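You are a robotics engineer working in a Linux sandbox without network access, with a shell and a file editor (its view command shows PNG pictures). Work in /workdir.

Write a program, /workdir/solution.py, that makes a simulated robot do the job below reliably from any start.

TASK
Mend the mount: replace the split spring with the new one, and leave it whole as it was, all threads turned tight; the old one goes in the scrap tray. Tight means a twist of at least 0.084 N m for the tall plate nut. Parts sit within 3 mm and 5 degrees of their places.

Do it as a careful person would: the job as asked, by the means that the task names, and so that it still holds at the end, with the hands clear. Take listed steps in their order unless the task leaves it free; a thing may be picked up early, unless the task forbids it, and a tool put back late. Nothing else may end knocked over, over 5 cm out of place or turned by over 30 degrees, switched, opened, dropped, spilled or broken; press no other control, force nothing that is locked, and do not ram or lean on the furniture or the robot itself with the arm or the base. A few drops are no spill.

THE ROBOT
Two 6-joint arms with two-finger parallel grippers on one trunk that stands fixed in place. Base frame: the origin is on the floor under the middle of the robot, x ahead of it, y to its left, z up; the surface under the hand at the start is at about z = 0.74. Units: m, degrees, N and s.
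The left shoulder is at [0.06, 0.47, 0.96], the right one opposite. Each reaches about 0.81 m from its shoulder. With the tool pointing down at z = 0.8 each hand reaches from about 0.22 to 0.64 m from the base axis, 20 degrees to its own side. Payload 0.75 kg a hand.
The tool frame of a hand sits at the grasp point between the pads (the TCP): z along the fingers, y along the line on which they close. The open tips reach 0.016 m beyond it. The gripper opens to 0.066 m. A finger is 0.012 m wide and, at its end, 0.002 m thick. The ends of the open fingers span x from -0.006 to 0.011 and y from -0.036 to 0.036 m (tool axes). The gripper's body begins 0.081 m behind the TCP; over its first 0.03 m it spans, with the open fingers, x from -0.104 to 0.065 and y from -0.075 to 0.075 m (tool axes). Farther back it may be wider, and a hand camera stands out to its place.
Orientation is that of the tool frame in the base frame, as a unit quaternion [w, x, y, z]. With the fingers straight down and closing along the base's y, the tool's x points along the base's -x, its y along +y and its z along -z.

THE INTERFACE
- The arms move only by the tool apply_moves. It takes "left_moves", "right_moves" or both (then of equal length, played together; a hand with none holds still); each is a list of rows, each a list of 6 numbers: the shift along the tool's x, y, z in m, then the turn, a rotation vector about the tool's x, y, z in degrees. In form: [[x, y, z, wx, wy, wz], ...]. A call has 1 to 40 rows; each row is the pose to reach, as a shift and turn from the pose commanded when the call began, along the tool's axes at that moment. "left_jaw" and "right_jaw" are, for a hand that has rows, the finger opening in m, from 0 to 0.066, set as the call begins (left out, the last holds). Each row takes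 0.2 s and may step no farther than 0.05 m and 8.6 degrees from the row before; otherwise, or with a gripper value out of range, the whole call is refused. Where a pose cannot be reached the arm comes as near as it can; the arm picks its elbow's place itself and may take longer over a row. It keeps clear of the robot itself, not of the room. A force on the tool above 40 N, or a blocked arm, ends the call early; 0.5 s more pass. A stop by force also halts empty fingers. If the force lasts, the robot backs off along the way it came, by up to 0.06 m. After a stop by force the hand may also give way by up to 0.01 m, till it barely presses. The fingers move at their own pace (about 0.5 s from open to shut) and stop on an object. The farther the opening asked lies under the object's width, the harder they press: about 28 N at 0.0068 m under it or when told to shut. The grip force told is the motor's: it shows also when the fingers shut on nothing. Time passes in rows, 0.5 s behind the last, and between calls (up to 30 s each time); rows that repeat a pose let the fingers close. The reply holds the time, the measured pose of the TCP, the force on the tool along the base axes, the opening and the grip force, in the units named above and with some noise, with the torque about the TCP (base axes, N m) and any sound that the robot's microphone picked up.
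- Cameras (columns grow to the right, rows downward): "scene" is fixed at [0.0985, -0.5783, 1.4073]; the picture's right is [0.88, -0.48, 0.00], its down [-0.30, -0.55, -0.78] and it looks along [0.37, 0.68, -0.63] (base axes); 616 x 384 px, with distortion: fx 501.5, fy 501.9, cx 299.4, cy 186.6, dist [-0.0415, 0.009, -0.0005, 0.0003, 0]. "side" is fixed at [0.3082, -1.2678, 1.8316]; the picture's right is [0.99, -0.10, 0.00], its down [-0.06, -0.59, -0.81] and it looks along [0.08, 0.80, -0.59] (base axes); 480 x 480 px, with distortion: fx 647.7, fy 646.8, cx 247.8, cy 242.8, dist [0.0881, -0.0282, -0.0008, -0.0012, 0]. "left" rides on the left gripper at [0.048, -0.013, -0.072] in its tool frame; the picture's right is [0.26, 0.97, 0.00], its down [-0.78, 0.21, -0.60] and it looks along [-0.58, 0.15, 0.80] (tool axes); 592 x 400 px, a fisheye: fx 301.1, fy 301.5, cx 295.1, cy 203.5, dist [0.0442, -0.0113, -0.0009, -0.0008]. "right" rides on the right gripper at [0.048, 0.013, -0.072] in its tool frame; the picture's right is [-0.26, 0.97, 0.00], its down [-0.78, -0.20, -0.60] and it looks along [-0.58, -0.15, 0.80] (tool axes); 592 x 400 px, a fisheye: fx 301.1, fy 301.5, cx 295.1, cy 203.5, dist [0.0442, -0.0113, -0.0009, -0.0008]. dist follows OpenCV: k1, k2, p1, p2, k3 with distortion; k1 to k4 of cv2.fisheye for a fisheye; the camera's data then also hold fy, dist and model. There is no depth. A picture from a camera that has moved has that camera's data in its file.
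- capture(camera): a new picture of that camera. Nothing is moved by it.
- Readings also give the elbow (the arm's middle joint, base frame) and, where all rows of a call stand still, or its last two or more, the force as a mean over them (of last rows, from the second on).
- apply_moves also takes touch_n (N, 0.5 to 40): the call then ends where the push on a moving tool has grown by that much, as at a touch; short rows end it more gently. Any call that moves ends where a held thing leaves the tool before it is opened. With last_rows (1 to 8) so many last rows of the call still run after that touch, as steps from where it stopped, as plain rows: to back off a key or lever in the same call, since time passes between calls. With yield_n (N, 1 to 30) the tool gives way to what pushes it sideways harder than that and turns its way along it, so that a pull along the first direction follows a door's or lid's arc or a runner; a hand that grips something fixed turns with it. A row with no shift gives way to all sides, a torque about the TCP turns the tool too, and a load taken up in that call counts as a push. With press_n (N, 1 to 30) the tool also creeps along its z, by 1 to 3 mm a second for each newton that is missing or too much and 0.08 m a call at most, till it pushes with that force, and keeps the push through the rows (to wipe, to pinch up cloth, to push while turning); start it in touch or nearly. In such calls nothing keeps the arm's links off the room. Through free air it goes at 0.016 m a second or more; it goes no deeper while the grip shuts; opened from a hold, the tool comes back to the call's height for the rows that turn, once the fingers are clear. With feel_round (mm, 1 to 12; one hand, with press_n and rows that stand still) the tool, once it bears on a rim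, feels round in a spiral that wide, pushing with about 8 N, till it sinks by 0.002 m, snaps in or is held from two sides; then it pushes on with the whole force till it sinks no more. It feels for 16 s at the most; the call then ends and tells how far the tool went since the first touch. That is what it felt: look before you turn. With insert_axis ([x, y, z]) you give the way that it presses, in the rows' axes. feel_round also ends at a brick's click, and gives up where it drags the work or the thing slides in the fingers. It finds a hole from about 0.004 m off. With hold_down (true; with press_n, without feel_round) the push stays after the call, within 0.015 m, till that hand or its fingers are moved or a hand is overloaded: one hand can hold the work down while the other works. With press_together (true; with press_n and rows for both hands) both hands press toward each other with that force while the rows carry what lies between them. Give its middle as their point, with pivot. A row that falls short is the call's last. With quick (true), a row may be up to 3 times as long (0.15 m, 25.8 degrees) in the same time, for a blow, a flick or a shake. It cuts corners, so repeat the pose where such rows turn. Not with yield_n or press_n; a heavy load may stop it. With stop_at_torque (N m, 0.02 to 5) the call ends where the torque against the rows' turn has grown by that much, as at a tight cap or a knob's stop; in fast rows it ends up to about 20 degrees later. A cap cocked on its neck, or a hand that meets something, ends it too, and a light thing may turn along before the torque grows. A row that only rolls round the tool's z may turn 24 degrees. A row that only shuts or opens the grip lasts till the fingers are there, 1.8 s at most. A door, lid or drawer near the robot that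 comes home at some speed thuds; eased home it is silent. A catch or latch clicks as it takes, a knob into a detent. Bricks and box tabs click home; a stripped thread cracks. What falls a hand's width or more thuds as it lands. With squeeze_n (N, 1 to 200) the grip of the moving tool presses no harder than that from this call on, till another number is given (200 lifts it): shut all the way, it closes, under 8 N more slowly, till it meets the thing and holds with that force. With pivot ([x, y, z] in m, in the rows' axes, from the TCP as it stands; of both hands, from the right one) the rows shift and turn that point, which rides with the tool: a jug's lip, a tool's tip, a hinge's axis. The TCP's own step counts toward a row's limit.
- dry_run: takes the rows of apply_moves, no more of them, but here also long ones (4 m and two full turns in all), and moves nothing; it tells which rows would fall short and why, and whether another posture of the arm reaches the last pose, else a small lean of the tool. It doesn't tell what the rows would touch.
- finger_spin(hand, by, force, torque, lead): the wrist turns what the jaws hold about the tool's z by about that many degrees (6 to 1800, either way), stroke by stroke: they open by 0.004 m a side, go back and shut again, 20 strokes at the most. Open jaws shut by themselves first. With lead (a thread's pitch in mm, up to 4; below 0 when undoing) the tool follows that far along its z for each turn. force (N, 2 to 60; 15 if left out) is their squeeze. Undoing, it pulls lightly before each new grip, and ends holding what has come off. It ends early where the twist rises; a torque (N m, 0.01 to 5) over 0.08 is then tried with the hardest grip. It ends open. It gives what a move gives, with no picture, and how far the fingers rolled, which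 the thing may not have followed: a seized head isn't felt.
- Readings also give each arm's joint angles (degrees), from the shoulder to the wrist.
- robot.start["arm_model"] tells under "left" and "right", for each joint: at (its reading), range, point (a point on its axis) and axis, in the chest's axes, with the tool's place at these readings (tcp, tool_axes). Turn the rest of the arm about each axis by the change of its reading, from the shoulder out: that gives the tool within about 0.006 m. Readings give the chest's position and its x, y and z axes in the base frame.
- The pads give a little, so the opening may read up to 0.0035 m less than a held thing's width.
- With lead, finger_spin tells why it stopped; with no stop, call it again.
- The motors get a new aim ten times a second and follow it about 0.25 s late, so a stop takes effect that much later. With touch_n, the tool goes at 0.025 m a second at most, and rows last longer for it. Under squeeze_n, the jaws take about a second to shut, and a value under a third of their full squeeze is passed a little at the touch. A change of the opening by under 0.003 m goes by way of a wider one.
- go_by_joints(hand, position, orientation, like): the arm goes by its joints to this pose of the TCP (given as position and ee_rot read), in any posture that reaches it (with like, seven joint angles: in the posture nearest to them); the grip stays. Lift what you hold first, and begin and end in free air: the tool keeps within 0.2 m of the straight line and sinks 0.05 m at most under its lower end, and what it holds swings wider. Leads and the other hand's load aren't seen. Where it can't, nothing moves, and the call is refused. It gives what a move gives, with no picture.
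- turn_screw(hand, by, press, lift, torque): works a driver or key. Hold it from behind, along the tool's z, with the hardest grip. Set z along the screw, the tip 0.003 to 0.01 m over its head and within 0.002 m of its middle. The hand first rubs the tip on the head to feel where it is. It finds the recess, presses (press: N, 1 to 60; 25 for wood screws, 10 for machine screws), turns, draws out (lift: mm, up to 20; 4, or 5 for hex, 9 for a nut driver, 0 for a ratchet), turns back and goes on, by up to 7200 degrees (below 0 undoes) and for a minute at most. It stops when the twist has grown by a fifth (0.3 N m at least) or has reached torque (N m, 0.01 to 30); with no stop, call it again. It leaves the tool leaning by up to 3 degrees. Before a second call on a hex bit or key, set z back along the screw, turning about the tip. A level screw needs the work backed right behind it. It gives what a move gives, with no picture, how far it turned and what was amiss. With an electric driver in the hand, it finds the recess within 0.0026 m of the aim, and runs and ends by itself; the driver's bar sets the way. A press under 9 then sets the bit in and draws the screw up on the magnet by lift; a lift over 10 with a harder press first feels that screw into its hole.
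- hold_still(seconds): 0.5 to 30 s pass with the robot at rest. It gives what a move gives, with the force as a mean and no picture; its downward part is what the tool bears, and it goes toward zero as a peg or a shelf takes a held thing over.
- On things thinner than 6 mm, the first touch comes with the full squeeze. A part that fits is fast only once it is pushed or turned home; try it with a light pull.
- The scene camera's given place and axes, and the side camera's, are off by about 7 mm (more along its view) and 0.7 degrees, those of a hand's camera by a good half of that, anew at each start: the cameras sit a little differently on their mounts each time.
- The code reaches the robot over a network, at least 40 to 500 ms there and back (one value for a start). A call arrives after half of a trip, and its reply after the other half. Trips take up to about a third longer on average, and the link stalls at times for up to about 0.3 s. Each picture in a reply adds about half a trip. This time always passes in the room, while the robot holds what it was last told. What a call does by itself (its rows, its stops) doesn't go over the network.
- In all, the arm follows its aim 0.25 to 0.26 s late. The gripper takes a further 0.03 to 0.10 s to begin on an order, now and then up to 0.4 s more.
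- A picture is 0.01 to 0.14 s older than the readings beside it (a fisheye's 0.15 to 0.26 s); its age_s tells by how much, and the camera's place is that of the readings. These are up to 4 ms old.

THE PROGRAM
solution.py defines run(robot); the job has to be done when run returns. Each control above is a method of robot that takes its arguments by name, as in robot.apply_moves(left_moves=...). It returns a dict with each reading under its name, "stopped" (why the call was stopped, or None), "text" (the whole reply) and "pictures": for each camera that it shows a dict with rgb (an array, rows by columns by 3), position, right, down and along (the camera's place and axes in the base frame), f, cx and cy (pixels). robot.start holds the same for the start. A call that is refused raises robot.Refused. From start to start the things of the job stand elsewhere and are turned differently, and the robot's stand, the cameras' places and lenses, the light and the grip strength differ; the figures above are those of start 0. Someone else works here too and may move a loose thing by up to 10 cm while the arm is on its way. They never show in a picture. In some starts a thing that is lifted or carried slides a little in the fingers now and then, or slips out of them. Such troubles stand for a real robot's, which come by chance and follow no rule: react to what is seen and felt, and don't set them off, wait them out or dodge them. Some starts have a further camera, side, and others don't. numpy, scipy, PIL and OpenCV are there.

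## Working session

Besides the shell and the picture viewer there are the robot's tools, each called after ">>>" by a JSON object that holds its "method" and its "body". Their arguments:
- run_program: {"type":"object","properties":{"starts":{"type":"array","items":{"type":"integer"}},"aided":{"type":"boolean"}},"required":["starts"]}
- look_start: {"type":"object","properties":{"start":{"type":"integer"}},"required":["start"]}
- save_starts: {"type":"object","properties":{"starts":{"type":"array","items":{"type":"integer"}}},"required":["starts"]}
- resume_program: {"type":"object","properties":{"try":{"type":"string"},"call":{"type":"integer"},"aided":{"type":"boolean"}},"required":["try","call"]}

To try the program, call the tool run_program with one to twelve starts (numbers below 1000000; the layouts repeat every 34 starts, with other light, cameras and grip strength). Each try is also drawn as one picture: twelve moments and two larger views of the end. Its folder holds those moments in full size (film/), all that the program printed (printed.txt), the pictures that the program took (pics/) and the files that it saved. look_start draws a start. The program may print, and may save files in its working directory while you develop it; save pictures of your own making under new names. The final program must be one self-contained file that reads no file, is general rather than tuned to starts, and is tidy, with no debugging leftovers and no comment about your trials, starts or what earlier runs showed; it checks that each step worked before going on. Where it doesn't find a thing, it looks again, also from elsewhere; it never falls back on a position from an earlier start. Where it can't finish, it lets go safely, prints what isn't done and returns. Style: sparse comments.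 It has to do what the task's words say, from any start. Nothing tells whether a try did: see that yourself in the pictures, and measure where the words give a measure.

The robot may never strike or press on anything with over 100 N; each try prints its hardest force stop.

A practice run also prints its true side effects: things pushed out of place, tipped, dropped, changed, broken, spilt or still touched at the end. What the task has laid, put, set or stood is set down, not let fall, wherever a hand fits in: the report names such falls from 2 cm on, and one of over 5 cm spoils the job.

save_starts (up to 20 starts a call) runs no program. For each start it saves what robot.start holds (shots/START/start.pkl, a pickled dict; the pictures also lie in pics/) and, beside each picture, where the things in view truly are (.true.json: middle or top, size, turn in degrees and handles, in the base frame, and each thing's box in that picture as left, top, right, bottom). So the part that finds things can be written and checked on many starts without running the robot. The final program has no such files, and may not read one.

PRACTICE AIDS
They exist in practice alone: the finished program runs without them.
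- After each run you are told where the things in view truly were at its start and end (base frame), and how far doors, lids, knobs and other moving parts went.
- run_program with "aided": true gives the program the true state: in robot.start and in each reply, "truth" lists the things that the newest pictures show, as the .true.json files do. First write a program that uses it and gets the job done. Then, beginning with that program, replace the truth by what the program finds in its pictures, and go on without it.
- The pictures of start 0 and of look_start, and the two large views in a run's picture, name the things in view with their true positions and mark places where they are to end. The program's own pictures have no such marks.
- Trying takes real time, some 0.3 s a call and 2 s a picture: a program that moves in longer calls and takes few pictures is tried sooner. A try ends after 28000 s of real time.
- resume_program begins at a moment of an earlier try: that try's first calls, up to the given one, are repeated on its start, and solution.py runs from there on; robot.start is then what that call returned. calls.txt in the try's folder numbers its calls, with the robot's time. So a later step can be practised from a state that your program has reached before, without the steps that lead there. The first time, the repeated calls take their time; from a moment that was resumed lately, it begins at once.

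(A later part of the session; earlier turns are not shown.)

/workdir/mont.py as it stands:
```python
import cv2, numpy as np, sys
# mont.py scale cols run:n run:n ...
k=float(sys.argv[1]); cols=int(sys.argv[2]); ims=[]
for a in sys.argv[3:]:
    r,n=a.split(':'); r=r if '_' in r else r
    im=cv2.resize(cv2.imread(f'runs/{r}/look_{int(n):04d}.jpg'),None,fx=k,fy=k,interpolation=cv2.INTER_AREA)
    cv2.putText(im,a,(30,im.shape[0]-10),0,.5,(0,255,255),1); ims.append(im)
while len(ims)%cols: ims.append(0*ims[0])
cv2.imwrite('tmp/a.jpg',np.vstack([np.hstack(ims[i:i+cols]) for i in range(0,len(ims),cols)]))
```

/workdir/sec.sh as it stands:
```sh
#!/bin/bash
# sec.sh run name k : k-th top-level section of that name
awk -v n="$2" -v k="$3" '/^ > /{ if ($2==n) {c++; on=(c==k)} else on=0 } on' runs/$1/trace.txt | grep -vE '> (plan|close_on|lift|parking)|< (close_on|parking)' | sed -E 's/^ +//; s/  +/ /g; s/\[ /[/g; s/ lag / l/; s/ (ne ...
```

```bash
cd /workdir && cat runs/014_start31/trace.txt | cut -c1-200; echo ------; tail -n 40 runs/014_start2/trace.txt | cut -c1-220
```

```text
 > get_bearings () t=0
  > find_mount (left, <<run_path>.View object at 0x7) t=0
  < find_mount True
  > find_mount (right, <<run_path>.View object at 0x7) t=3
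  < find_mount True
 > draw_near () t=7
  > slide_mount (split spring[ 0.  0. 46.], [-24.  27.   0.]) t=7
   > pick (split spring[ 0.  0. 46.], [-24.  27.  46.], [<<run_path>.Arm object at 0x7) t=7
    > plan (split spring[ 0.  0. 46.], [-24.  27.  46.], [<<run_path>.Arm object at 0x7) t=7
    < plan (left, [-3.  0. 15.])
    > reach_for (left, split spring[ 0.  0. 46.], [-3.  0. 15.]) t=7
     #3 move r t[-171.3 -355.9  250.5] y-176.8 q6 45 lag 0.2 o66.1/0 Fz2 T0.00
     #4 move l t[  0.5  -1.5 100.7] y90.0 q6 40 lag 0.1 o66.0/0 Fz-1 T0.02
     #5 LOOK corr [0. 0. 0. 0. 0. 0.] mo89/233 sp0/59 NOMOUNT 
     > relocate (left) t=13
      > survey (left) t=13
       #6 move l t[-125.9   19.   217. ] y176.1 q6 -54 lag -0.3 o66.0/0 Fz-1 T0.00
       > find_mount (left, <<run_path>.View object at 0x7) t=18
       < find_mount False
       #8 move l t[-179.1  -25.2  211.1] y176.3 q6 -63 lag -0.3 o66.0/0 Fz-4 T-0.02
       > find_mount (left, <<run_path>.View object at 0x7) t=20
       < find_mount False
       #10 move l t[-121.5   91.9  217.4] y176.8 q6 -49 lag 0.2 o66.0/0 Fz1 T0.02
       > find_mount (left, <<run_path>.View object at 0x7) t=22
       < find_mount False
       #12 move l t[-77.5 -10.8 208. ] y176.5 q6 -52 lag -0.1 o66.0/0 Fz-4 T0.00
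       > find_mount (left, <<run_path>.View object at 0x7) t=25
       < find_mount False
 > withdraw () t=25
  #14 move l t[-183.2  205.1  253.6] y176.5 q6 -45 lag 0.1 o66.0/0 Fz0 T0.01
------
    #290 move r H[  93.6 -241.5   37.2] y89.9 q6 106 lag 0.4 o57.0/33 Fz-7 T-0.10
    #291 move r H[  91.2 -243.   104.2] y90.0 q6 110 lag 0.6 o57.0/33 Fz-7 T-0.10
  < fetch right
  #292 move r H[ -2.1   1.6 106.5] y90.0 q6 145 lag 0.1 o57.0/34 Fz-1 T0.00
  #293 LOOK corr [-0. -0.  0.  0.  0.  0.] mo10/132 NOMOUNT grip [ 0.5  0.5 -0. ] G[ 3.5 14.5] H[ -2.    2.2 106.2]
  > present (right, [ 0.  0. 66.]) t=685
   #294 move r H[ 1.8 -2.5 78.8] y89.6 q6 143 lag -0.3 o57.0/33 Fz-1 T0.03
   #295 LOOK corr [-0.  0. -0. -0.  0. -0.] mo17/155 NOMOUNT grip [ 0. -0. -0.] G[ 3.5 14.4] H[ 1.8 -2.5 78.8]
   > relocate (right) t=689
    > survey (right) t=689
     #296 move r H[  3.5  -3.6 103.7] y89.4 q6 144 lag -0.1 o57.0/33 Fz-6 T-0.06
     #297 move r H[ -81.3 -168.1  214.9] y-174.4 q6 54 lag -0.3 o57.0/33 Fz-1 T0.00
     > find_mount (right, <<run_path>.View object at 0x7) t=697
     < find_mount False
     #299 move r H[-136.7 -128.7  206.7] y-174.2 q6 63 lag 0.2 o57.0/33 Fz-4 T0.01
     > find_mount (right, <<run_path>.View object at 0x7) t=699
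     < find_mount False
     #301 move r H[ -73.5 -242.9  212. ] y-174.8 q6 49 lag -0.4 o57.0/33 Fz0 T-0.03
     > find_mount (right, <<run_path>.View object at 0x7) t=703
     < find_mount False
     #303 move r H[ -36.3 -138.3  207. ] y-174.4 q6 52 lag -0.3 o57.0/33 Fz-5 T0.01
     > find_mount (right, <<run_path>.View object at 0x7) t=706
     < find_mount False
 > withdraw () t=706
  > lift (right) t=706
   #305 move r H[ -35.4 -137.3  215.8] y-174.4 q6 52 lag -0.3 o57.0/33 Fz-5 T-0.03
   #306 move r H[ -36.8 -139.1  226.3] y-174.3 q6 52 lag -0.3 o57.0/33 Fz-6 T-0.04
   #307 move r H[ -35.9 -138.   234.5] y-174.4 q6 52 lag -0.2 o57.0/33 Fz-5 T0.05
  > set_down (right, [ -75. -180.    0.]) t=711
   #308 move r H[ -70.2 -178.8  109.3] y90.3 q6 126 lag 0.1 o57.0/33 Fz-4 T0.09
   #309 LOOK corr [ 0.  0.  0.  0. -0. -0.] mo41/41 NOMOUNT grip [-0.1  0.1 -0.1] G[ 3.4 14.5] H[ -70.3 -178.8  109.3]
   #310 move r H[ -76.1 -178.9   14.7] y90.6 q6 114 lag 0.8 o57.0/33 Fz7 T0.20
   #311 LOOK corr [ 0. -0.  0.  0. -0. -0.]  NOMOUNT grip [ 0.1  0.1 -0.2] G[ 3.5 14.6] H[ -76.1 -178.8   14.6]
   #312 move r H[ -75.5 -178.1    7. ] y90.0 q6 113 lag 0.1 o57.0/33 Fz20 T0.27
   #313 relax r H[ -75.2 -177.5    7.5] y90.1 q6 112 lag 0.5 o57.0/33 Fz-0 T0.11
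   #314 jaws r t[ -74.3 -181.3    4.5] y90.8 q6 112 lag 0.2 o65.7/0 Fz-2 T-0.15
   #315 move r t[ -74.4 -181.2   35. ] y90.3 q6 118 lag 0.1 o65.7/0 Fz-6 T-0.07
   #316 LOOK corr [ 1.9 -1.5 -6.4 -2.4  0.8 -0.2] ne89/130 NOMOUNT 
  #317 move r t[ -71.8 -183.3  104.4] y89.9 q6 126 lag -0.1 o65.7/0 Fz-6 T-0.11
  #318 move r t[-131.7 -356.4  234.4] y-175.0 q6 45 lag -0.3 o65.7/0 Fz1 T-0.02
```

```bash
cd /workdir && ./sec.sh 014_start5 scrap 1 200 | head -80; ./sec.sh 014_start5 withdraw 1 200 | head -40
```

```text
> scrap (split spring[0. -0. 46.]) t=652
> fetch (split spring[0. -0. 46.], [-7. 272. 4.]) t=652
> pick (split spring[0. -0. 46.], [-7. 272. 4.]) t=652
< plan (left, [5. 0. 14.])
> reach_for (left, split spring[0. -0. 46.], [5. 0. 14.]) t=652
#298 move l t[-117.9 140.4 103.4] y90.6 q6 36 l-0.1 o34.0/0 Fz-6 T0.04
#299 move l t[-0. 3.6 96. ] y-90.1 q6 -143 l-0.4 o66.2/0 Fz-1 T-0.02
#300 LOOK corr [2.6 4.2 -1.7 0.3 -1.9 3.1] mo191/266 sp97/108 
#301 move l t[1.5 2.5 68.5] y-89.9 q6 -139 l0.2 o66.2/0 Fz1 T-0.03
#302 LOOK corr [-0.4 -0.1 -1.1 0.2 0.1 -0.2] mo198/259 sp89/101 
#303 move l t[0.7 1.3 57.9] y-90.2 q6 -139 l0.2 o66.2/0 Fz3 T-0.04
#304 move l t[-0.6 3.6 41.7] y-90.1 q6 -139 l0.1 o66.2/0 Fz2 T-0.04
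#305 trim l t[1. 1.8 39.3] y-90.3 q6 -138 l-0.2 o66.2/0 Fz2 T-0.01
#306 trim l t[0.1 3.5 41.8] y-89.9 q6 -139 l-0.3 o66.2/0 Fz-1 T0.06
#307 trim l t[0.9 2.3 45.2] y-89.8 q6 -139 l-0.1 o66.2/0 Fz1 T-0.06
< reach_for True
#308 jaws l t[1.1 1.8 45.9] y-90.0 q6 -139 l-0.1 o57.3/33 Fz-0 T-0.02
< pick left
#309 move l H[0.8 -0.9 53.4] y89.9 q6 -139 l-0.2 o57.3/33 Fz-5 T-0.08
#310 move l H[0.3 -0.2 61.3] y90.3 q6 -140 l-0.0 o57.3/33 Fz-6 T0.00
#311 move l H[1.4 -1.9 72.9] y90.2 q6 -140 l0.3 o57.3/33 Fz-7 T0.06
#312 move l H[0.9 -1.7 102.2] y90.2 q6 -141 l0.1 o57.3/33 Fz-6 T0.02
< fetch left
#313 move l H[-3.1 273.1 107.2] y91.2 q6 -112 l0.2 o57.3/33 Fz-2 T0.05
#314 LOOK corr [-0. 0. -0. -0. 0. -0.] NOMOUNT grip [0. -0.5 -0.3] G[2.6 16.1] H[-3.1 273.1 107.6]
> identify (<<run_path>.View object at 0x7, tray[-6. 273. -0.], 130) t=687
< identify False
> search (tray[-6. 273. -0.]) t=687
#315 move l H[-169.6 260.2 245.4] y-2.8 q6 -45 l0.4 o57.3/33 Fz-1 T0.05
#316 move r t[-125.8 21.1 133.4] y-115.2 q6 -0 l-0.6 o66.3/0 Fz-2 T0.01
#317 LOOK corr [-2.3 1.5 -2.3 0.4 0. 1.1] mo362/461 
> identify (<<run_path>.View object at 0x7, tray[-7. 271. -0.], 140) t=698
< identify False
#318 move r t[-91.4 0.2 154.4] y-65.2 q6 -54 l-0.6 o66.3/0 Fz1 T-0.02
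#319 LOOK corr [0.3 -0. 0.4 -0. 0.1 0.2] mo270/407 
> identify (<<run_path>.View object at 0x7, tray[-7. 270. -0.], 140) t=705
< identify False
#320 move r t[-158.9 31.9 153.8] y-164.5 q6 54 l0.0 o66.3/0 Fz-2 T0.00
#321 LOOK corr [0.2 -0.8 0.1 -0.1 0.1 -0.3] mo398/532 
> identify (<<run_path>.View object at 0x7, tray[-9. 272. -0.], 140) t=713
< identify False
#322 move r t[-136.1 -9.6 243.8] y-115.5 q6 0 l-0.6 o66.3/0 Fz-4 T0.00
#323 LOOK corr [-1.7 0.9 0.4 0.2 -0.3 0.6] mo503/607 
> identify (<<run_path>.View object at 0x7, tray[-8. 272. -0.], 450) t=718
< identify False
#324 move r t[-105.5 -24.4 244.1] y-44.7 q6 -74 l-0.5 o66.3/0 Fz-3 T-0.01
#325 LOOK corr [1.4 -0.4 -0.1 0.2 0.2 -0. ] mo295/413 
> identify (<<run_path>.View object at 0x7, tray[-8. 272. -0.], 450) t=725
< identify False
#326 move r t[-169.7 8.7 244.3] y175.5 q6 74 l0.2 o66.3/0 Fz-2 T0.04
#327 LOOK corr [-0.4 0.3 -0.5 -0.2 -0.1 -0.3] mo471/546 
> identify (<<run_path>.View object at 0x7, tray[-6. 272. -0.], 450) t=734
< identify False
> withdraw () t=734
#328 move l H[-170.7 262.1 254.1] y-2.9 q6 -45 l0.3 o57.3/33 Fz-6 T0.05
#329 move l H[-169.4 259.8 264.1] y-2.6 q6 -45 l0.1 o57.3/33 Fz-6 T-0.07
#330 move l H[-169.8 260.2 274.4] y-2.7 q6 -45 l0.1 o57.3/33 Fz-6 T0.03
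#331 move l H[-169. 260. 277.] y-2.7 q6 -45 l0.4 o57.3/34 Fz-3 T-0.01
#332 move l H[-170. 260.7 272.4] y-2.7 q6 -45 l0.4 o57.3/33 Fz3 T0.02
!!#333 apply_moves t=757.6 stopped= | heard: thud, thud, thud
#333 jaws l t[-167. 260.6 270.9] y177.4 q6 -45 l0.4 o66.2/0 Fz-1 T-0.01
#334 move r t[-159.3 -272.6 246.8] y-179.6 q6 45 l-0.6 o66.3/0 Fz1 T0.02
```

```bash
cd /workdir && python mont.py .6 2 014_start31:5 014_start2:293 014_start2:295 014_start5:314 014_start5:317 014_start5:323 && ls runs/014_start31 runs/014_start31/pics
```

```text
runs/014_start31:
calls.txt
film
film.png
log.pkl
look_0005.jpg
pics
printed.txt
solution.py
trace.txt

runs/014_start31/pics:
000_left.json
000_left.png
000_right.json
000_right.png
000_scene.json
000_scene.png
000_side.json
000_side.png
007_left.json
007_left.png
010_left.json
010_left.png
012_left.json
012_left.png
014_left.json
014_left.png
017_left.json
017_left.png
```

View /workdir/tmp/a.jpg

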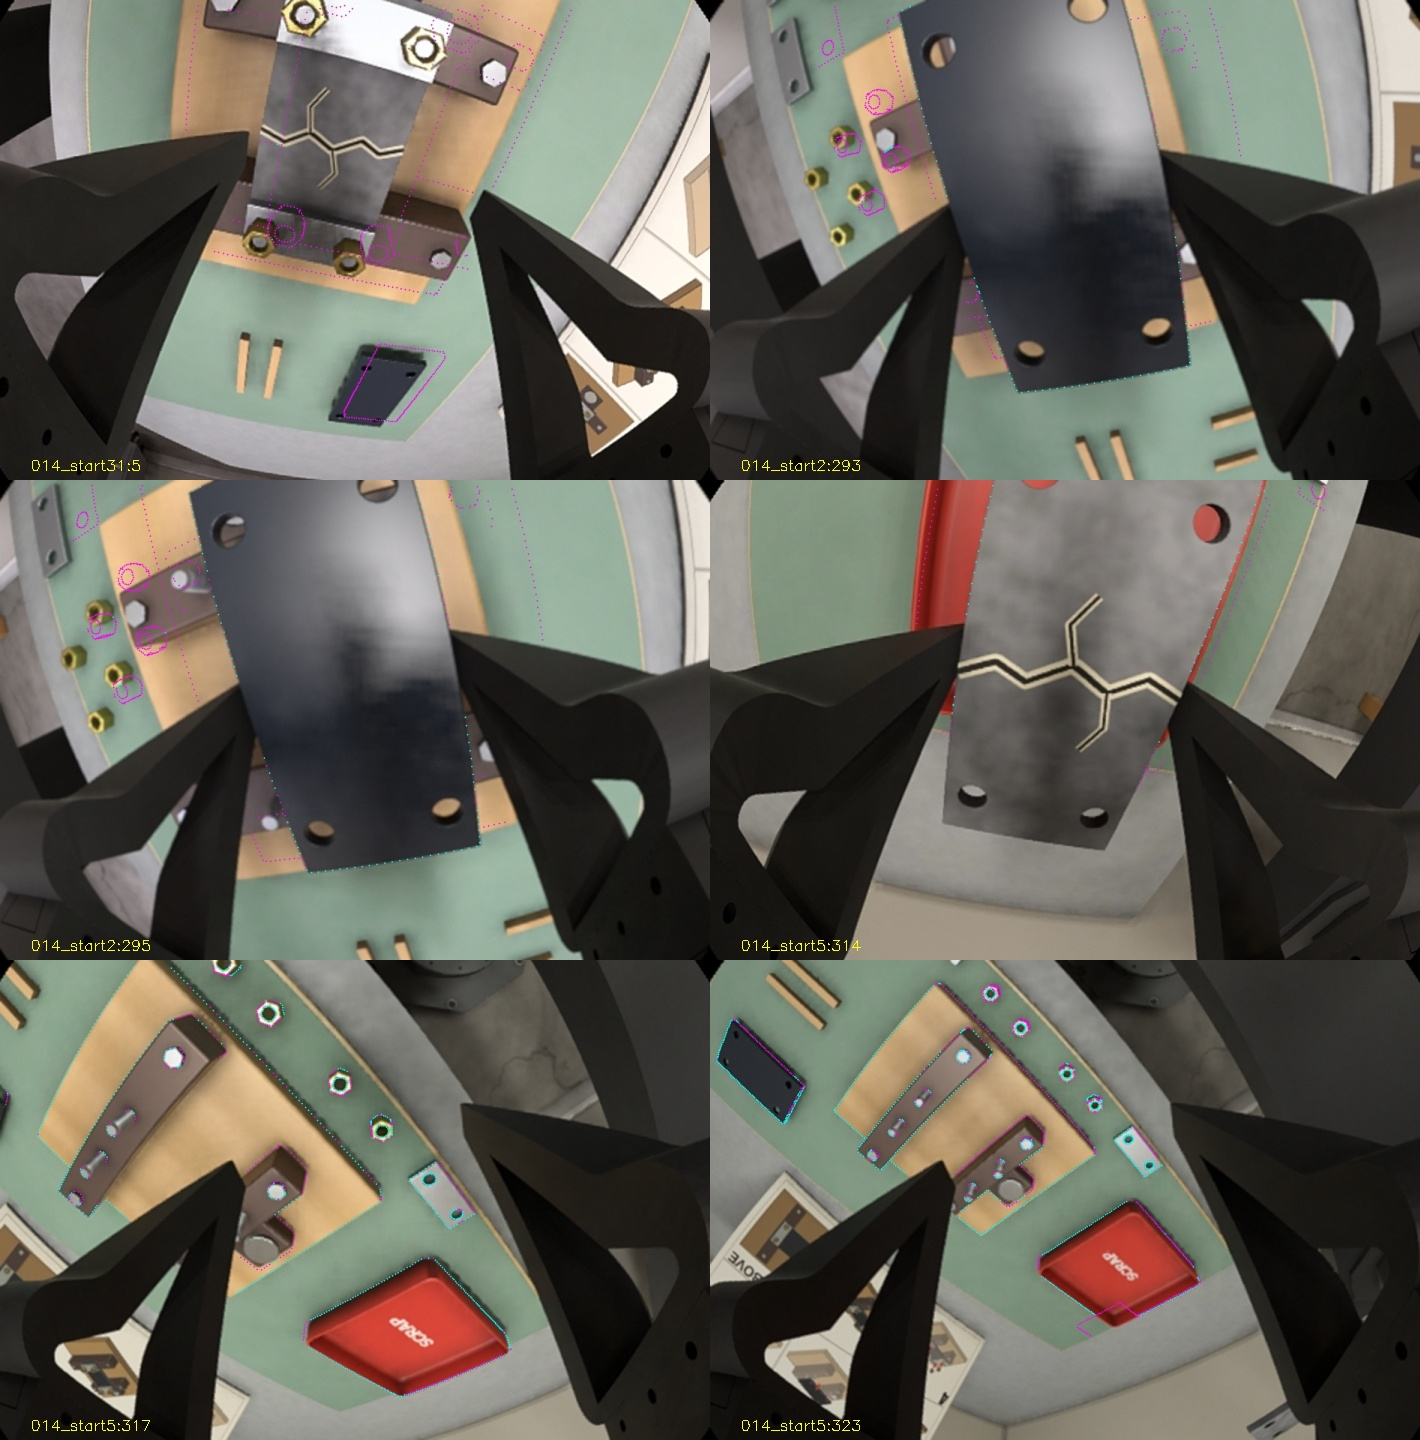

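```bash
cd /workdir && ./sec.sh 014_start13 screw_on 2 170 | head -90
```

```text
> screw_on (nut[-112. -7. -0.], (20.0, -46.0)) t=960
> start_nut (nut[-112. -7. -0.], (20.0, -46.0)) t=960
> fetch (nut[-112. -7. -0.], [20. -46. 66.]) t=960
> pick (nut[-112. -7. -0.], [20. -46. 66.]) t=960
< plan (left, [1. 0. 20.])
> reach_for (left, nut[-112. -7. -0.], [1. 0. 20.]) t=960
#485 move l t[-110.3 -8.6 107.9] y-179.0 q6 -53 l-0.1 o65.9/0 Fz-3 T-0.05
#486 LOOK corr [-0.1 0.1 0.7 -0.4 0.2 -0.4] mo299/402 nu43/51 
#487 move l t[-111.2 -6.4 25.4] y-179.6 q6 -53 l-0.2 o23.1/0 Fz3 T0.02
#488 LOOK corr [-1. 0.1 -0.8 0.1 -0.2 -0.3] mo28/51 nu69/71 NOMOUNT 
#489 move l t[-112.7 -6.9 18. ] y177.7 q6 -50 l-0.2 o23.1/0 Fz4 T-0.02
#490 move l t[-112.2 -6. 0.5] y177.9 q6 -50 l-0.3 o23.1/0 Fz3 T-0.07
#491 move l t[-110.7 -6.5 -0.7] y178.1 q6 -51 l-0.2 o23.4/0 Fz8 T0.03
#492 move l t[-110.7 -6.9 -0.7] y178.1 q6 -51 l0.5 o23.9/2 Fz14 T-0.01
#493 relax l t[-109.7 -6.1 -0.5] y177.9 q6 -50 l-0.2 o23.2/0 Fz-3 T0.06
< reach_for True
#494 jaws l t[-108.8 -5.8 -0. ] y178.0 q6 -50 l-0.4 o12.4/22 Fz0 T0.03
< pick left
#495 move l H[-112.2 -6.8 11.7] y-1.9 q6 -50 l-0.5 o12.4/22 Fz-6 T0.04
#496 move l H[-113.6 -4.2 21.3] y-1.7 q6 -51 l-0.3 o12.4/22 Fz-6 T0.01
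#497 move l H[-113.6 -5.2 30.1] y-2.1 q6 -50 l0.0 o12.4/22 Fz-6 T0.06
#498 move l H[-113.8 -4.6 102.3] y-2.1 q6 -51 l-0.4 o12.4/22 Fz-7 T0.06
< fetch left
#499 move l H[17.1 -43.9 98.1] y-2.0 q6 -43 l0.1 o12.4/21 Fz-0 T-0.01
#500 roll l H[24.8 -49.2 99. ] y120.3 q6 -165 l-0.6 o12.4/22 Fz-1 T-0.03
> present (left, [20. -46. 66.]) t=987
#501 move l H[21.1 -46.3 79.2] y120.6 q6 -165 l-0.1 o12.4/22 Fz-2 T-0.03
#502 LOOK corr [0.5 -0.8 0.2 0.8 -0.1 0.9] mo144/167 grip [-1.4 0. -0. ] G[2.7 16.1] H[20.8 -45.8 79.4]
#503 move l H[20.4 -47. 73.1] y120.4 q6 -164 l-0.0 o12.4/22 Fz-2 T0.03
#504 LOOK corr [-0.2 -0.2 -0.1 0. 0.1 -0.1] mo140/158 grip [0.1 -0. -0. ] G[2.9 16.1] H[20.3 -47.3 73. ]
#505 trim l H[19.6 -46.1 70.1] y120.2 q6 -164 l-0.0 o12.4/22 Fz-2 T-0.02
< present True
#506 move l H[19.1 -45.7 65. ] y120.2 q6 -164 l-0.4 o12.5/22 Fz-2 T0.03
#507 move l H[19.3 -45.8 64.9] y120.5 q6 -164 l-0.3 o12.4/22 Fz5 T-0.02
#508 LOOK corr [0.1 0.3 0.2 -0. 0.1 -0. ] mo133/153 grip [0.5 -0. 0. ] G[3.4 16.1] H[19.7 -46. 65.1]
#509 roll l H[20.1 -46.1 64. ] y148.7 q6 168 l0.1 o12.4/22 Fz6 T0.01
> comes_away (left) t=1003
#510 move l H[19.9 -45.9 64.2] y148.5 q6 168 l-0.3 o12.4/22 Fz-12 T0.01
#511 move l H[19.8 -44.2 68.2] y148.6 q6 168 l-0.5 o12.5/22 Fz-13 T0.03
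< comes_away True
#512 move l H[19.1 -42.9 71.5] y148.6 q6 168 l-0.6 o12.5/22 Fz-16 T0.04
!!#513 apply_moves t=1008.8 stopped=stopped in row 8 (left hand): the held thing left the tool; the commanded pose is now the measured one | 
#514 move l t[22.6 -42.4 105.5] y79.5 q6 57 l-0.1 o0.0/17 Fz-5 T-0.05
```

```bash
cd /workdir && ./sec.sh 014_start20 put_on 1 170 | head -90
```

```text
> put_on (new spring[96. -240. 9.], [0. 0. 46.]) t=606
> fetch (new spring[96. -240. 9.], [0. 0. 46.]) t=606
> pick (new spring[96. -240. 9.], [0. 0. 46.]) t=606
< plan (right, [-9. 0. 12.])
> reach_for (right, new spring[96. -240. 9.], [-9. 0. 12.]) t=606
#295 move l t[-22. 247.8 101.8] y90.4 q6 60 l0.1 o66.1/0 Fz-7 T0.03
#296 move l t[-134.4 202.7 243.7] y175.2 q6 -44 l-0.4 o66.1/0 Fz-6 T-0.03
#297 move r t[94.3 -246.2 93.9] y92.6 q6 105 l0.2 o66.1/0 Fz1 T0.13
#298 LOOK corr [-11.2 -17.6 -3. -2.1 -1.1 4.1] NOMOUNT 
#299 move r t[95.8 -242.6 31. ] y92.7 q6 105 l-0.3 o66.1/0 Fz3 T0.11
#300 LOOK corr [1.3 -0.1 -0.6 -0.5 0.3 -0. ] NOMOUNT 
#301 move r t[96.3 -241.6 20.3] y92.7 q6 103 l-0.1 o66.1/0 Fz4 T0.11
#302 move r t[96.1 -243.4 6.5] y92.5 q6 103 l-0.5 o66.1/0 Fz3 T0.11
< reach_for True
#303 jaws r t[96.1 -243.5 5.1] y92.6 q6 102 l-0.3 o57.2/20 Fz5 T0.10
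< pick right
#304 move r H[96.5 -239.5 18.4] y92.7 q6 103 l0.1 o57.2/21 Fz-7 T-0.10
#305 move r H[95.5 -240.8 27.6] y93.0 q6 104 l0.3 o57.2/20 Fz-7 T-0.08
#306 move r H[94.4 -240.7 36.8] y92.7 q6 105 l0.1 o57.2/20 Fz-7 T-0.11
#307 move r H[94.8 -240.8 107.3] y92.5 q6 110 l-0.1 o57.2/20 Fz-6 T-0.13
> set_down (right, [-110. -180. 0.]) t=634
#308 move r H[-110.2 -179.1 111.4] y90.3 q6 132 l0.0 o57.2/20 Fz-3 T0.05
#309 LOOK corr [0. 0. -0. -0. -0. 0.] mo28/57 NOMOUNT grip [-0.3 -0.2 0.1] G[4.3 13.5] H[-110.2 -179.5 111.4]
#310 move r H[-109.3 -180. 13.6] y90.0 q6 118 l0.2 o57.2/20 Fz3 T0.11
#311 LOOK corr [-0. -0. -0. 0. 0. 0.] NOMOUNT grip [0.5 -0. -0.3] G[4.8 13.5] H[-109.3 -179.6 13.8]
#312 move r H[-108.4 -178.3 7.5] y89.9 q6 114 l-0.3 o57.2/20 Fz20 T0.23
#313 relax r H[-108.4 -177.9 7.7] y89.9 q6 114 l0.0 o57.2/20 Fz-2 T-0.03
#314 jaws r t[-108.5 -181.2 3.7] y90.1 q6 114 l0.0 o65.9/0 Fz-3 T-0.05
#315 move r t[-108.8 -180.2 36. ] y90.5 q6 120 l0.6 o65.9/0 Fz-7 T-0.07
#316 LOOK corr [2.1 -2.3 -6.5 -0.9 1.2 -0.2] NOMOUNT 
> pick (new spring[-109. -178. 0.], [0. 0. 46.]) t=650
< plan (left, [11. 0. 11.])
> reach_for (left, new spring[-109. -178. 0.], [11. 0. 11.]) t=650
#317 move r t[-107.7 -183. 104.1] y90.0 q6 131 l0.7 o65.9/0 Fz-6 T-0.07
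#318 move r t[-116.1 -372.6 235.6] y-172.5 q6 46 l-0.4 o65.9/0 Fz2 T-0.05
#319 move l t[-110.5 -173.3 91.9] y-87.1 q6 -154 l-0.3 o66.1/0 Fz2 T-0.05
#320 LOOK corr [0.9 1.5 -3.5 1.2 -2. -0.5] mo74/132 
> identify (<<run_path>.View object at 0x7, new spring[-109. -178. 0.], 130) t=663
< identify True
< reach_for False
< plan (left, [9. 0. 12.])
> reach_for (left, new spring[-104. -145. 0.], [9. 0. 12.]) t=663
#321 move l t[-109.8 -171.8 102.8] y-88.7 q6 -155 l-0.3 o66.1/0 Fz-6 T0.05
#322 move l t[-100.4 -143.4 105.9] y-90.2 q6 -152 l0.2 o66.1/0 Fz-5 T0.09
#323 LOOK corr [1.2 -1. 0.3 -0.2 0.2 0.2] mo179/291 
#324 move l t[-104.9 -143.5 22.1] y-90.2 q6 -149 l0.1 o66.1/0 Fz4 T-0.06
#325 LOOK corr [0.5 0.9 -0.7 0.3 0.3 0.3] mo25/51 NOMOUNT 
#326 move l t[-103.1 -144.4 17. ] y-88.8 q6 -151 l-0.4 o65.4/0 Fz10 T0.13
#327 trim l t[-103.6 -143.9 16.6] y-89.9 q6 -151 l-1.4 o66.1/0 Fz11 T-0.09
#328 trim l t[-103.8 -143.6 16.5] y-90.1 q6 -151 l-3.0 o66.1/0 Fz13 T-0.32
#329 trim l t[-103.8 -143.9 16.4] y-89.1 q6 -153 l-3.5 o66.1/0 Fz16 T-0.17
#330 trim l t[-104.1 -144. 15.9] y-89.2 q6 -154 l-3.6 o66.1/0 Fz19 T-0.22
#331 trim l t[-105.2 -135.8 2.6] y-87.2 q6 -157 l-2.3 o66.1/0 Fz4 T0.07
#332 trim l t[-104.7 -133. -0.3] y-84.5 q6 -160 l1.5 o66.1/0 Fz10 T0.23
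#333 move l t[-103.4 -136.6 0.8] y-90.2 q6 -150 l0.9 o66.1/0 Fz2 T-0.10
#334 move l t[-99.7 -139.3 0.2] y-88.1 q6 -149 l-0.3 o66.1/0 Fz16 T-0.32
#335 relax l t[-99.7 -139.1 0.2] y-87.7 q6 -150 l0.3 o66.0/0 Fz-2 T0.13
< reach_for True
#336 jaws l t[-100.6 -139.6 1.3] y-88.3 q6 -149 l-0.2 o52.8/20 Fz0 T-0.07
#337 jaws l t[-99.7 -139.3 1.5] y-88.0 q6 -150 l0.1 o66.3/0 Fz-1 T-0.01
< plan (left, [9. 0. 12.])
> reach_for (left, new spring[-103. -143. 0.], [9. 0. 12.]) t=699
#338 move l t[-100.1 -138.8 100.3] y-88.2 q6 -153 l-0.6 o66.3/0 Fz-6 T0.11
#339 move l t[-101.1 -141.6 106.5] y-88.1 q6 -152 l0.0 o66.3/0 Fz-1 T-0.10
#340 LOOK corr [-0.3 -0.7 -0.8 -0.1 -0.4 -0.2] mo166/260 
#341 move l t[-99.6 -141.6 22.1] y-89.0 q6 -147 l0.8 o66.3/0 Fz3 T-0.11
#342 LOOK corr [-0.3 0.2 0.4 -0.4 0.5 -0.1] mo46/74 NOMOUNT 
#343 move l t[-99.3 -140.2 7.6] y-89.5 q6 -145 l0.0 o66.3/0 Fz4 T-0.12
#344 trim l t[-97. -142.8 9.1] y-89.1 q6 -146 l0.1 o66.3/0 Fz3 T0.03
#345 move l t[-98.1 -144.4 5.1] y-89.4 q6 -145 l-0.3 o66.3/0 Fz3 T-0.11
#346 move l t[-98.6 -141.8 1.9] y-89.3 q6 -145 l-0.6 o66.3/0 Fz2 T0.03
#347 move l t[-98.1 -142.6 1.1] y-89.4 q6 -145 l-0.4 o66.3/0 Fz8 T-0.19
#348 move l t[-97.5 -143.4 0.9] y-88.6 q6 -146 l0.1 o66.3/0 Fz9 T-0.09
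#349 relax l t[-98. -143. 0.9] y-88.5 q6 -146 l0.0 o66.3/0 Fz0 T-0.08
< reach_for True
#350 jaws l t[-97.9 -143.9 1.5] y-88.8 q6 -146 l0.2 o52.4/20 Fz-0 T0.03
#351 jaws l t[-97.9 -144.3 1.9] y-88.8 q6 -145 l-0.6 o66.1/0 Fz-2 T-0.03
< plan (left, [9. 0. 12.])
> reach_for (left, new spring[-98. -145. 0.], [9. 0. 12.]) t=718
#352 move l t[-96.4 -142.2 99.8] y-88.6 q6 -152 l-0.2 o66.1/0 Fz-7 T0.09
#353 move l t[-99.2 -141.7 104. ] y-89.2 q6 -154 l0.0 o66.1/0 Fz1 T0.04
#354 LOOK corr [2. 0.4 0.8 -0.3 -0.2 0.4] mo217/326 
#355 move l t[-97.2 -144.7 24.1] y-83.5 q6 -158 l-0.5 o66.1/0 Fz3 T0.01
#356 LOOK corr [-0.8 0.9 -2.8 0.4 0.6 0.1] mo45/91 NOMOUNT 
#357 move l t[-98.5 -140.9 10.6] y-81.4 q6 -161 l-1.1 o66.1/0 Fz4 T0.02
#358 move l t[-99.1 -139.5 1.5] y-81.1 q6 -163 l0.4 o66.1/0 Fz3 T0.01
#359 move l t[-99.5 -139.4 -0.6] y-81.7 q6 -161 l0.7 o66.1/0 Fz5 T-0.09
#360 move l t[-99. -140.8 -0.8] y-81.6 q6 -160 l-0.1 o66.1/0 Fz8 T-0.16
#361 relax l t[-99.2 -140.3 -0.7] y-81.4 q6 -161 l0.2 o66.1/0 Fz-1 T-0.01
< reach_for True
```

```bash
cd /workdir && ./sec.sh 014_start25 put_on 1 170 | head -70; ./sec.sh 014_start25 search 1 170
```

```text
> put_on (new spring[98. -247. 9.], [0. 0. 46.]) t=561
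> fetch (new spring[98. -247. 9.], [0. 0. 46.]) t=561
> pick (new spring[98. -247. 9.], [0. 0. 46.]) t=561
< plan (right, [-5. 0. 14.])
> reach_for (right, new spring[98. -247. 9.], [-5. 0. 14.]) t=561
#279 move l t[-21.6 249.7 102.1] y90.1 q6 72 l-0.2 o66.1/0 Fz-5 T-0.05
#280 move l t[-181.7 150.2 244.2] y179.1 q6 -45 l-0.4 o66.1/0 Fz-5 T-0.06
#281 move r t[94.3 -252.8 88.1] y89.6 q6 124 l-0.1 o66.1/0 Fz0 T0.01
#282 LOOK corr [2.1 -2.8 -2.1 -0. -0.6 -0. ] NOMOUNT 
#283 move r t[98.2 -246.6 34. ] y90.4 q6 123 l-0.3 o66.1/0 Fz2 T0.03
#284 LOOK corr [0.6 -0.7 2. 0.5 -0.1 -0. ] NOMOUNT 
#285 move r t[95.8 -248.7 17.1] y90.4 q6 123 l-0.0 o66.1/0 Fz2 T0.04
#286 move r t[96. -249.1 8.1] y90.4 q6 123 l-0.4 o66.1/0 Fz3 T0.00
< reach_for True
#287 jaws r t[96.9 -248.2 8.2] y90.9 q6 123 l0.1 o57.2/32 Fz4 T0.02
< pick right
#288 move r H[95.2 -246.5 14.7] y90.6 q6 123 l0.0 o57.2/33 Fz-6 T0.01
#289 move r H[99.4 -244.4 28.3] y90.6 q6 123 l-0.4 o57.2/33 Fz-5 T0.00
#290 move r H[96.5 -246.1 36.8] y91.4 q6 122 l0.2 o57.2/33 Fz-5 T-0.04
#291 move r H[95.4 -247.7 100.4] y91.4 q6 123 l0.3 o57.2/33 Fz-6 T0.02
> set_down (right, [-110. -180. 0.]) t=587
#292 move r H[-110.2 -177.2 107.9] y89.9 q6 145 l0.3 o57.2/33 Fz-3 T0.00
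#293 LOOK corr [-0. 0. -0. 0. 0. 0.] NOMOUNT grip [-0.4 -0.8 -0.2] G[2.4 14.8] H[-110. -177.7 108.6]
#294 move r H[-109. -181.8 15.9] y90.1 q6 144 l0.4 o57.2/33 Fz2 T0.03
#295 LOOK corr [0. -0. -0. -0. -0. -0.] NOMOUNT grip [0.9 -0.7 0. ] G[3.2 14.1] H[-109.2 -181. 16.6]
#296 move r H[-109.8 -179.4 3.8] y89.5 q6 145 l0.2 o57.2/33 Fz10 T-0.08
#297 relax r H[-109.6 -179. 3.9] y89.5 q6 145 l0.0 o57.2/33 Fz-2 T0.05
#298 jaws r t[-109.5 -181.8 1.7] y89.6 q6 145 l0.1 o66.1/0 Fz-1 T0.02
#299 move r t[-109.4 -182.4 32. ] y89.6 q6 145 l0.0 o66.1/0 Fz-5 T0.04
#300 LOOK corr [-0.1 -0.6 -2.6 -0.5 0.2 0. ] NOMOUNT 
> pick (new spring[-110. -179. 0.], [0. 0. 46.]) t=602
< plan (left, [6. 0. 14.])
> reach_for (left, new spring[-110. -179. 0.], [6. 0. 14.]) t=602
#301 move r t[-111. -183.8 101.4] y89.8 q6 146 l0.2 o66.1/0 Fz-6 T-0.01
#302 move r t[-183.8 -395. 251.7] y179.5 q6 45 l-0.0 o66.1/0 Fz2 T-0.02
#303 move l t[-113.1 -173.5 90.3] y-90.5 q6 -151 l-0.3 o66.1/0 Fz-0 T-0.01
#304 LOOK corr [2.5 2.1 2. 1.4 0.7 -1.2] mo198/318 
#305 move l t[-106.4 -179.4 24.3] y-91.8 q6 -150 l0.3 o66.1/0 Fz3 T-0.04
#306 LOOK corr [0.2 -0.6 1. 0.1 -0.3 0.3] mo61/99 
#307 move l t[-106.2 -176.5 10.8] y-91.9 q6 -149 l0.4 o66.1/0 Fz3 T-0.06
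#308 move l t[-108. -176.7 1.9] y-92.4 q6 -148 l0.2 o66.1/0 Fz6 T-0.10
#309 move l t[-107.8 -176.8 1.6] y-92.2 q6 -149 l-0.2 o66.1/0 Fz8 T-0.10
#310 relax l t[-107.7 -177.2 1.7] y-92.2 q6 -148 l-0.1 o66.1/0 Fz1 T-0.07
< reach_for True
#311 jaws l t[-108.5 -176.2 1. ] y-92.1 q6 -149 l0.2 o57.4/33 Fz0 T0.05
< pick left
#312 move l H[-107.7 -177.8 5.8] y87.9 q6 -149 l0.1 o57.4/33 Fz-6 T-0.01
#313 move l H[-108.5 -180.9 17.4] y87.9 q6 -149 l0.2 o57.4/33 Fz-7 T0.00
#314 move l H[-109.4 -177.8 25.4] y87.9 q6 -149 l-0.0 o57.4/32 Fz-7 T0.05
#315 move l H[-110.4 -177.3 100.5] y87.8 q6 -150 l-0.1 o57.4/33 Fz-7 T0.03
< fetch left
!!#316 apply_moves t=633.6 stopped=stopped in row 9 (left hand): the held thing left the tool; the commanded pose is now the measured one | 
> search (new spring[-22. -38. 0.]) t=634
#317 move l t[-51.7 -3.4 147.6] y133.0 q6 -4 l0.4 o66.0/0 Fz-2 T0.03
#318 LOOK corr [-2. -1.5 -1. -0.9 0.3 0.1] mo363/551 
> identify (<<run_path>.View object at 0x7, new spring[-22. -38. 0.], 140) t=639
< identify False
#319 move l t[-93.6 -40.5 152.8] y-177.6 q6 -60 l-0.2 o66.0/0 Fz-1 T-0.01
#320 LOOK corr [0.3 2.2 0.5 0.3 0.1 -0.8] mo369/542 
> identify (<<run_path>.View object at 0x7, new spring[-22. -38. 0.], 140) t=656
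< identify False
#321 move l t[-12.4 31.3 153.3] y83.1 q6 52 l0.2 o66.0/0 Fz-2 T0.00
#322 LOOK corr [-1.5 -3.1 0.4 -0.4 -0.2 0.5] mo304/454 
> identify (<<run_path>.View object at 0x7, new spring[-22. -38. 0.], 140) t=677
< identify False
#323 move l t[-89. 35.6 247. ] y132.4 q6 -3 l-0.4 o66.0/0 Fz2 T-0.04
#324 LOOK corr [0.7 1.3 -0.1 0.2 0.1 -0.8] mo454/617 
> identify (<<run_path>.View object at 0x7, new spring[-22. -38. 0.], 450) t=692
< identify False
#325 move l t[-79.6 -60.7 240.2] y-157.1 q6 -80 l-0.1 o66.0/0 Fz-5 T0.01
#326 LOOK corr [-0.2 0.5 -0. 0.3 0.1 -0.4] mo421/628 
> identify (<<run_path>.View object at 0x7, new spring[-22. -38. 0.], 450) t=721
< identify True
```

```bash
cd /workdir && python mont.py .6 2 014_start25:318 014_start25:324 014_start20:298 014_start20:316 014_start20:320 014_start20:323 && ./sec.sh 014_start20 put_on 1 170 | sed -n 90,150p; awk '/> search/{c++} c>=1' runs/014_start25/trace.txt | sed -n 22,80p | cut -c1-170
```

```text
< reach_for True
#362 jaws l t[-98.8 -140.6 1.2] y-81.6 q6 -161 l0.5 o57.2/20 Fz-0 T0.00
< pick left
#363 move l H[-98.1 -142.2 7. ] y98.1 q6 -160 l-0.5 o57.2/20 Fz-7 T0.05
#364 move l H[-99. -142.8 16.6] y98.3 q6 -161 l-0.7 o57.2/20 Fz-7 T0.05
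#365 move l H[-98.6 -142.7 26.6] y98.3 q6 -162 l-0.4 o57.2/20 Fz-8 T0.06
#366 move l H[-99.3 -141.4 100.7] y98.2 q6 -164 l-0.6 o57.2/20 Fz-7 T0.01
< fetch left
#367 move l H[5.2 -1.3 106.6] y90.4 q6 -126 l0.4 o57.2/20 Fz-5 T0.00
#368 LOOK corr [-2.8 -3.7 1.8 -0.7 -0.6 -0.6] mo126/191 grip UNSEEN [0. 0. 0.] G[1.6 18. ] H[2.5 -5.1 108.5]
> present (left, [0. 0. 66.]) t=741
#369 move l H[-2.5 -0.1 79.8] y89.7 q6 -124 l-0.1 o57.2/19 Fz3 T-0.14
#370 LOOK corr [0.2 0.2 1. -0.2 0.2 -0. ] mo116/167 grip UNSEEN [0. 0. 0.] G[1.6 18. ] H[-2.4 0. 80.8]
#371 move l H[-0.3 0.4 70.6] y89.7 q6 -124 l-0.7 o57.2/20 Fz3 T-0.04
#372 LOOK corr [-0.1 0.4 -0.2 -0.2 0. 0.2] mo103/152 grip UNSEEN [0. 0. 0.] G[1.6 18. ] H[-0.3 0.8 70.5]
#373 trim l H[-1.5 1.4 68.2] y89.8 q6 -124 l-0.5 o57.2/20 Fz2 T0.00
#374 trim l H[0.6 -1.9 69. ] y90.6 q6 -125 l-0.1 o57.2/20 Fz3 T-0.08
#375 trim l H[-1.2 -0.6 68.2] y89.8 q6 -124 l-0.2 o57.2/20 Fz1 T0.16
#376 trim l H[-0.3 0.2 68.8] y89.9 q6 -123 l0.1 o57.2/20 Fz2 T-0.04
< present False
> ease_over (left, [0. 0. 66.]) t=759
#377 move l H[1.7 -0.7 67.1] y90.1 q6 -124 l-0.4 o57.2/20 Fz2 T-0.03
#378 move l H[0.9 -0.9 64.9] y90.2 q6 -124 l-0.0 o57.2/20 Fz3 T-0.05
#379 move l H[2.1 0.6 62.9] y90.3 q6 -124 l-0.0 o57.7/20 Fz2 T0.19
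#380 move l H[1.6 1.1 60.7] y90.7 q6 -125 l0.5 o57.5/20 Fz2 T0.19
< ease_over True
#381 move l H[1.7 1.3 57.4] y90.1 q6 -123 l0.5 o57.5/20 Fz4 T0.00
#382 move l H[1.8 1.2 55.7] y90.1 q6 -123 l0.0 o57.5/20 Fz7 T-0.07
#383 LOOK corr [-0.3 0.2 -0.7 0. -0.1 -0. ] mo118/185 grip UNSEEN [0. 0. 0.] G[1.6 18. ] H[1.5 1.5 55.1]
> present (left, [0. 0. 66.]) t=765
#384 move l H[-8.8 -2.8 75. ] y88.5 q6 -125 l-0.6 o57.5/20 Fz-7 T0.07
#385 LOOK corr [0.3 -0.1 -0. 0.1 0. -0.1] mo122/164 grip UNSEEN [0. 0. 0.] G[1.6 18. ] H[-8.5 -2.9 75. ]
#386 move l H[0.7 0.4 71.2] y90.1 q6 -125 l-0.1 o57.5/20 Fz1 T-0.11
#387 LOOK corr [-0.9 0.2 0.1 0.1 -0. 0. ] mo119/153 grip UNSEEN [0. 0. 0.] G[1.6 18. ] H[-0.2 0.6 71.3]
#388 trim l H[0.8 -0.4 71.6] y90.2 q6 -125 l0.2 o57.5/20 Fz1 T-0.10
#389 trim l H[0.9 -0.5 71.7] y90.2 q6 -125 l0.3 o57.5/20 Fz1 T0.00
#390 trim l H[-0.8 0.1 70.9] y89.6 q6 -124 l-0.1 o57.5/20 Fz1 T0.02
#391 trim l H[-0.8 -0.8 71.3] y89.8 q6 -124 l-0.1 o57.5/20 Fz1 T-0.12
#392 trim l H[0.3 -0.3 71.2] y89.8 q6 -124 l-0.3 o57.5/20 Fz1 T-0.09
< present False
> ease_over (left, [0. 0. 66.]) t=784
#393 move l H[0.2 0.8 65.8] y90.0 q6 -124 l-0.5 o57.5/19 Fz3 T-0.02
#394 move l H[-0.6 -0.2 62.5] y90.1 q6 -124 l-0.0 o57.5/20 Fz4 T-0.04
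#395 move l H[-0.1 -0.1 59. ] y89.7 q6 -123 l-0.2 o57.5/20 Fz2 T-0.11
< ease_over True
#396 move l H[-0. 0.3 56.6] y90.1 q6 -123 l-0.5 o57.5/20 Fz3 T-0.08
#397 move l H[-0. 0.3 55. ] y90.3 q6 -123 l0.2 o57.5/20 Fz4 T0.04
#398 move l H[0.9 -0.4 55.2] y89.7 q6 -122 l-0.4 o57.5/20 Fz8 T-0.22
#399 LOOK corr [0.7 0.1 0.1 -0.2 -0. 0.2] mo136/196 grip UNSEEN [0. 0. 0.] G[1.6 18. ] H[1.7 -0.4 55.3]
> present (left, [0. 0. 66.]) t=790
#400 move l H[-1.3 1.3 74.6] y90.2 q6 -125 l-0.6 o57.5/19 Fz-7 T0.10
#401 LOOK corr [0. -0. -0.4 0.1 0.1 -0.1] mo112/152 grip UNSEEN [0. 0. 0.] G[1.6 18. ] H[-1.3 1.4 74.2]
#402 move l H[-0.2 -1.1 71.9] y89.8 q6 -124 l-0.5 o57.5/20 Fz3 T-0.16
#403 LOOK corr [-0.5 -0.1 0.7 -0. -0.2 -0.1] mo129/160 grip UNSEEN [0. 0. 0.] G[1.6 18. ] H[-0.6 -1.2 72.6]
#404 trim l H[-0. -0.4 69.6] y89.9 q6 -124 l-0.4 o57.5/20 Fz2 T-0.09
< present False
> ease_over (left, [0. 0. 66.]) t=804
#405 move l H[1.1 -0.2 66.1] y90.1 q6 -124 l-0.0 o57.5/20 Fz3 T-0.10
#406 move l H[-0.3 -0.9 63.1] y89.5 q6 -124 l-0.2 o57.5/20 Fz3 T-0.14
#407 move l H[0.7 0.8 61. ] y89.9 q6 -124 l-0.3 o57.5/20 Fz4 T-0.14
< ease_over True
 > put_on (new spring[-33. -80.  17.], [ 0.  0. 46.]) t=721
  > fetch (new spring[-33. -80.  17.], [ 0.  0. 46.]) t=721
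   > pick (new spring[-33. -80.  17.], [ 0.  0. 46.]) t=721
    > plan (new spring[-33. -80.  17.], [ 0.  0. 46.], (left, right)) t=721
    < plan (left, [-3.  0. 15.])
    > reach_for (left, new spring[-33. -80.  17.], [-3.  0. 15.]) t=721
     #327 move l t[-27.8 -79.1 102.6] y177.3 q6 -53 lag 0.1 o66.0/0 Fz1 T0.00
     #328 LOOK corr [-0.   0.2  0.6 -0.3 -0.   0.9] mo284/372 ne26/63 
     #329 move l t[-33.  -87.3  46.8] y180.0 q6 -56 lag 0.5 o66.1/0 Fz11 T0.13
     #330 LOOK corr [ 1.9  1.2  0.7 -0.1 -0.2  0.2] mo190/278 ne24/70 
     > identify (<<run_path>.View object at 0x7, new spring[-33. -80.  17.], 130) t=756
     < identify False
     > search (new spring[-33. -80.  17.]) t=756
      #331 move l t[-29.4 -81.4  91.7] y-179.7 q6 -55 lag 0.4 o66.0/0 Fz-6 T0.01
      #332 move l t[-64.1 -39.7 147.1] y129.1 q6 -4 lag 0.3 o66.0/0 Fz0 T0.00
      #333 LOOK corr [-0.7 -2.1 -1.8  0.2  0.1  0.1] mo280/427 
      > identify (<<run_path>.View object at 0x7, new spring[-35. -77.  17.], 140) t=772
      < identify False
      #334 move l t[-102.9  -78.2  151.4] y178.4 q6 -59 lag -0.5 o66.0/0 Fz-2 T-0.02
      #335 LOOK corr [-1.3  2.4  0.6  0.1  0.1 -0.4] mo294/388 
      > identify (<<run_path>.View object at 0x7, new spring[-35. -77.  17.], 140) t=786
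      < identify False
      #336 move l t[-21.5 -11.6 155. ] y79.3 q6 52 lag 0.0 o66.0/0 Fz-1 T0.02
      #337 LOOK corr [-0.1 -3.2  0.1 -0.3 -0.1  0.4] mo181/319 
      > identify (<<run_path>.View object at 0x7, new spring[-35. -77.  17.], 140) t=802
      < identify True
    < reach_for False
    > plan (new spring[-102. -139.    0.], [ 0.  0. 46.], (left, right)) t=802
    < plan (left, [-3.  0. 15.])
    > reach_for (left, new spring[-102. -139.    0.], [-3.  0. 15.]) t=802
     #338 move l t[ -97.3 -139.9  101.4] y-179.3 q6 -64 lag -0.4 o66.0/0 Fz-1 T0.00
     #339 LOOK corr [ 1.1  4.1 -0.2  0.5  0.2 -0.5] mo213/343 ne27/112 
     > identify (<<run_path>.View object at 0x7, new spring[-102. -139.    0.], 130) t=818
     < identify False
     > search (new spring[-102. -139.    0.]) t=818
      #340 move l t[-186.2  152.2  243.9] y177.2 q6 -45 lag 0.1 o66.0/0 Fz0 T0.00
      #341 move r t[-131.1 -186.2  132.2] y-121.6 q6 2 lag 0.1 o66.1/0 Fz-1 T0.04
      #342 LOOK corr [-1.6 -0.6  3.6 -0.4  0.5 -1.7] mo334/554 
      > identify (<<run_path>.View object at 0x7, new spring[-102. -139.    0.], 140) t=835
      < identify False
      #343 move r t[ -80.4 -204.   156.5] y-72.3 q6 -56 lag -0.4 o66.1/0 Fz-2 T0.01
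      #344 LOOK corr [ 0.7  0.8 -0.   0.3  0.   0.6] mo221/372 
      > identify (<<run_path>.View object at 0x7, new spring[-102. -139.    0.], 140) t=854
      < identify False
      #345 move r t[-169.6 -149.   151.8] y-171.2 q6 56 lag 0.5 o66.1/0 Fz-0 T0.02
      #346 LOOK corr [ 0.5 -0.3 -1.1 -0.3  0.   0.5] mo163/253 
      > identify (<<run_path>.View object at 0x7, new spring[-102. -139.    0.], 140) t=874
      < identify False
      #347 move r t[-154.3 -222.7  249.1] y-122.2 q6 1 lag -0.0 o66.1/0 Fz1 T0.00
      #348 LOOK corr [-2.9  3.   0.4  0.   0.  -0.3] mo387/613 
      > identify (<<run_path>.View object at 0x7, new spring[-102. -139.    0.], 450) t=890
      < identify False
      #349 move r t[ -65.3 -188.2  237.7] y-52.0 q6 -77 lag -0.2 o66.1/0 Fz-4 T0.03
      #350 LOOK corr [ 0.7 -2.7  0.3  0.4 -0.2  0.7] mo283/425 
      > identify (<<run_path>.View object at 0x7, new spring[-102. -139.    0.], 450) t=923
      < identify False
      #351 move r t[-166.  -135.9  247.5] y168.1 q6 76 lag 0.2 o66.1/0 Fz-3 T-0.03
      #352 LOOK corr [ 0.1 -1.3 -1.8 -0.3 -0.1  0.4] mo274/413 
      > identify (<<run_path>.View object at 0x7, new spring[-102. -139.    0.], 450) t=959
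```

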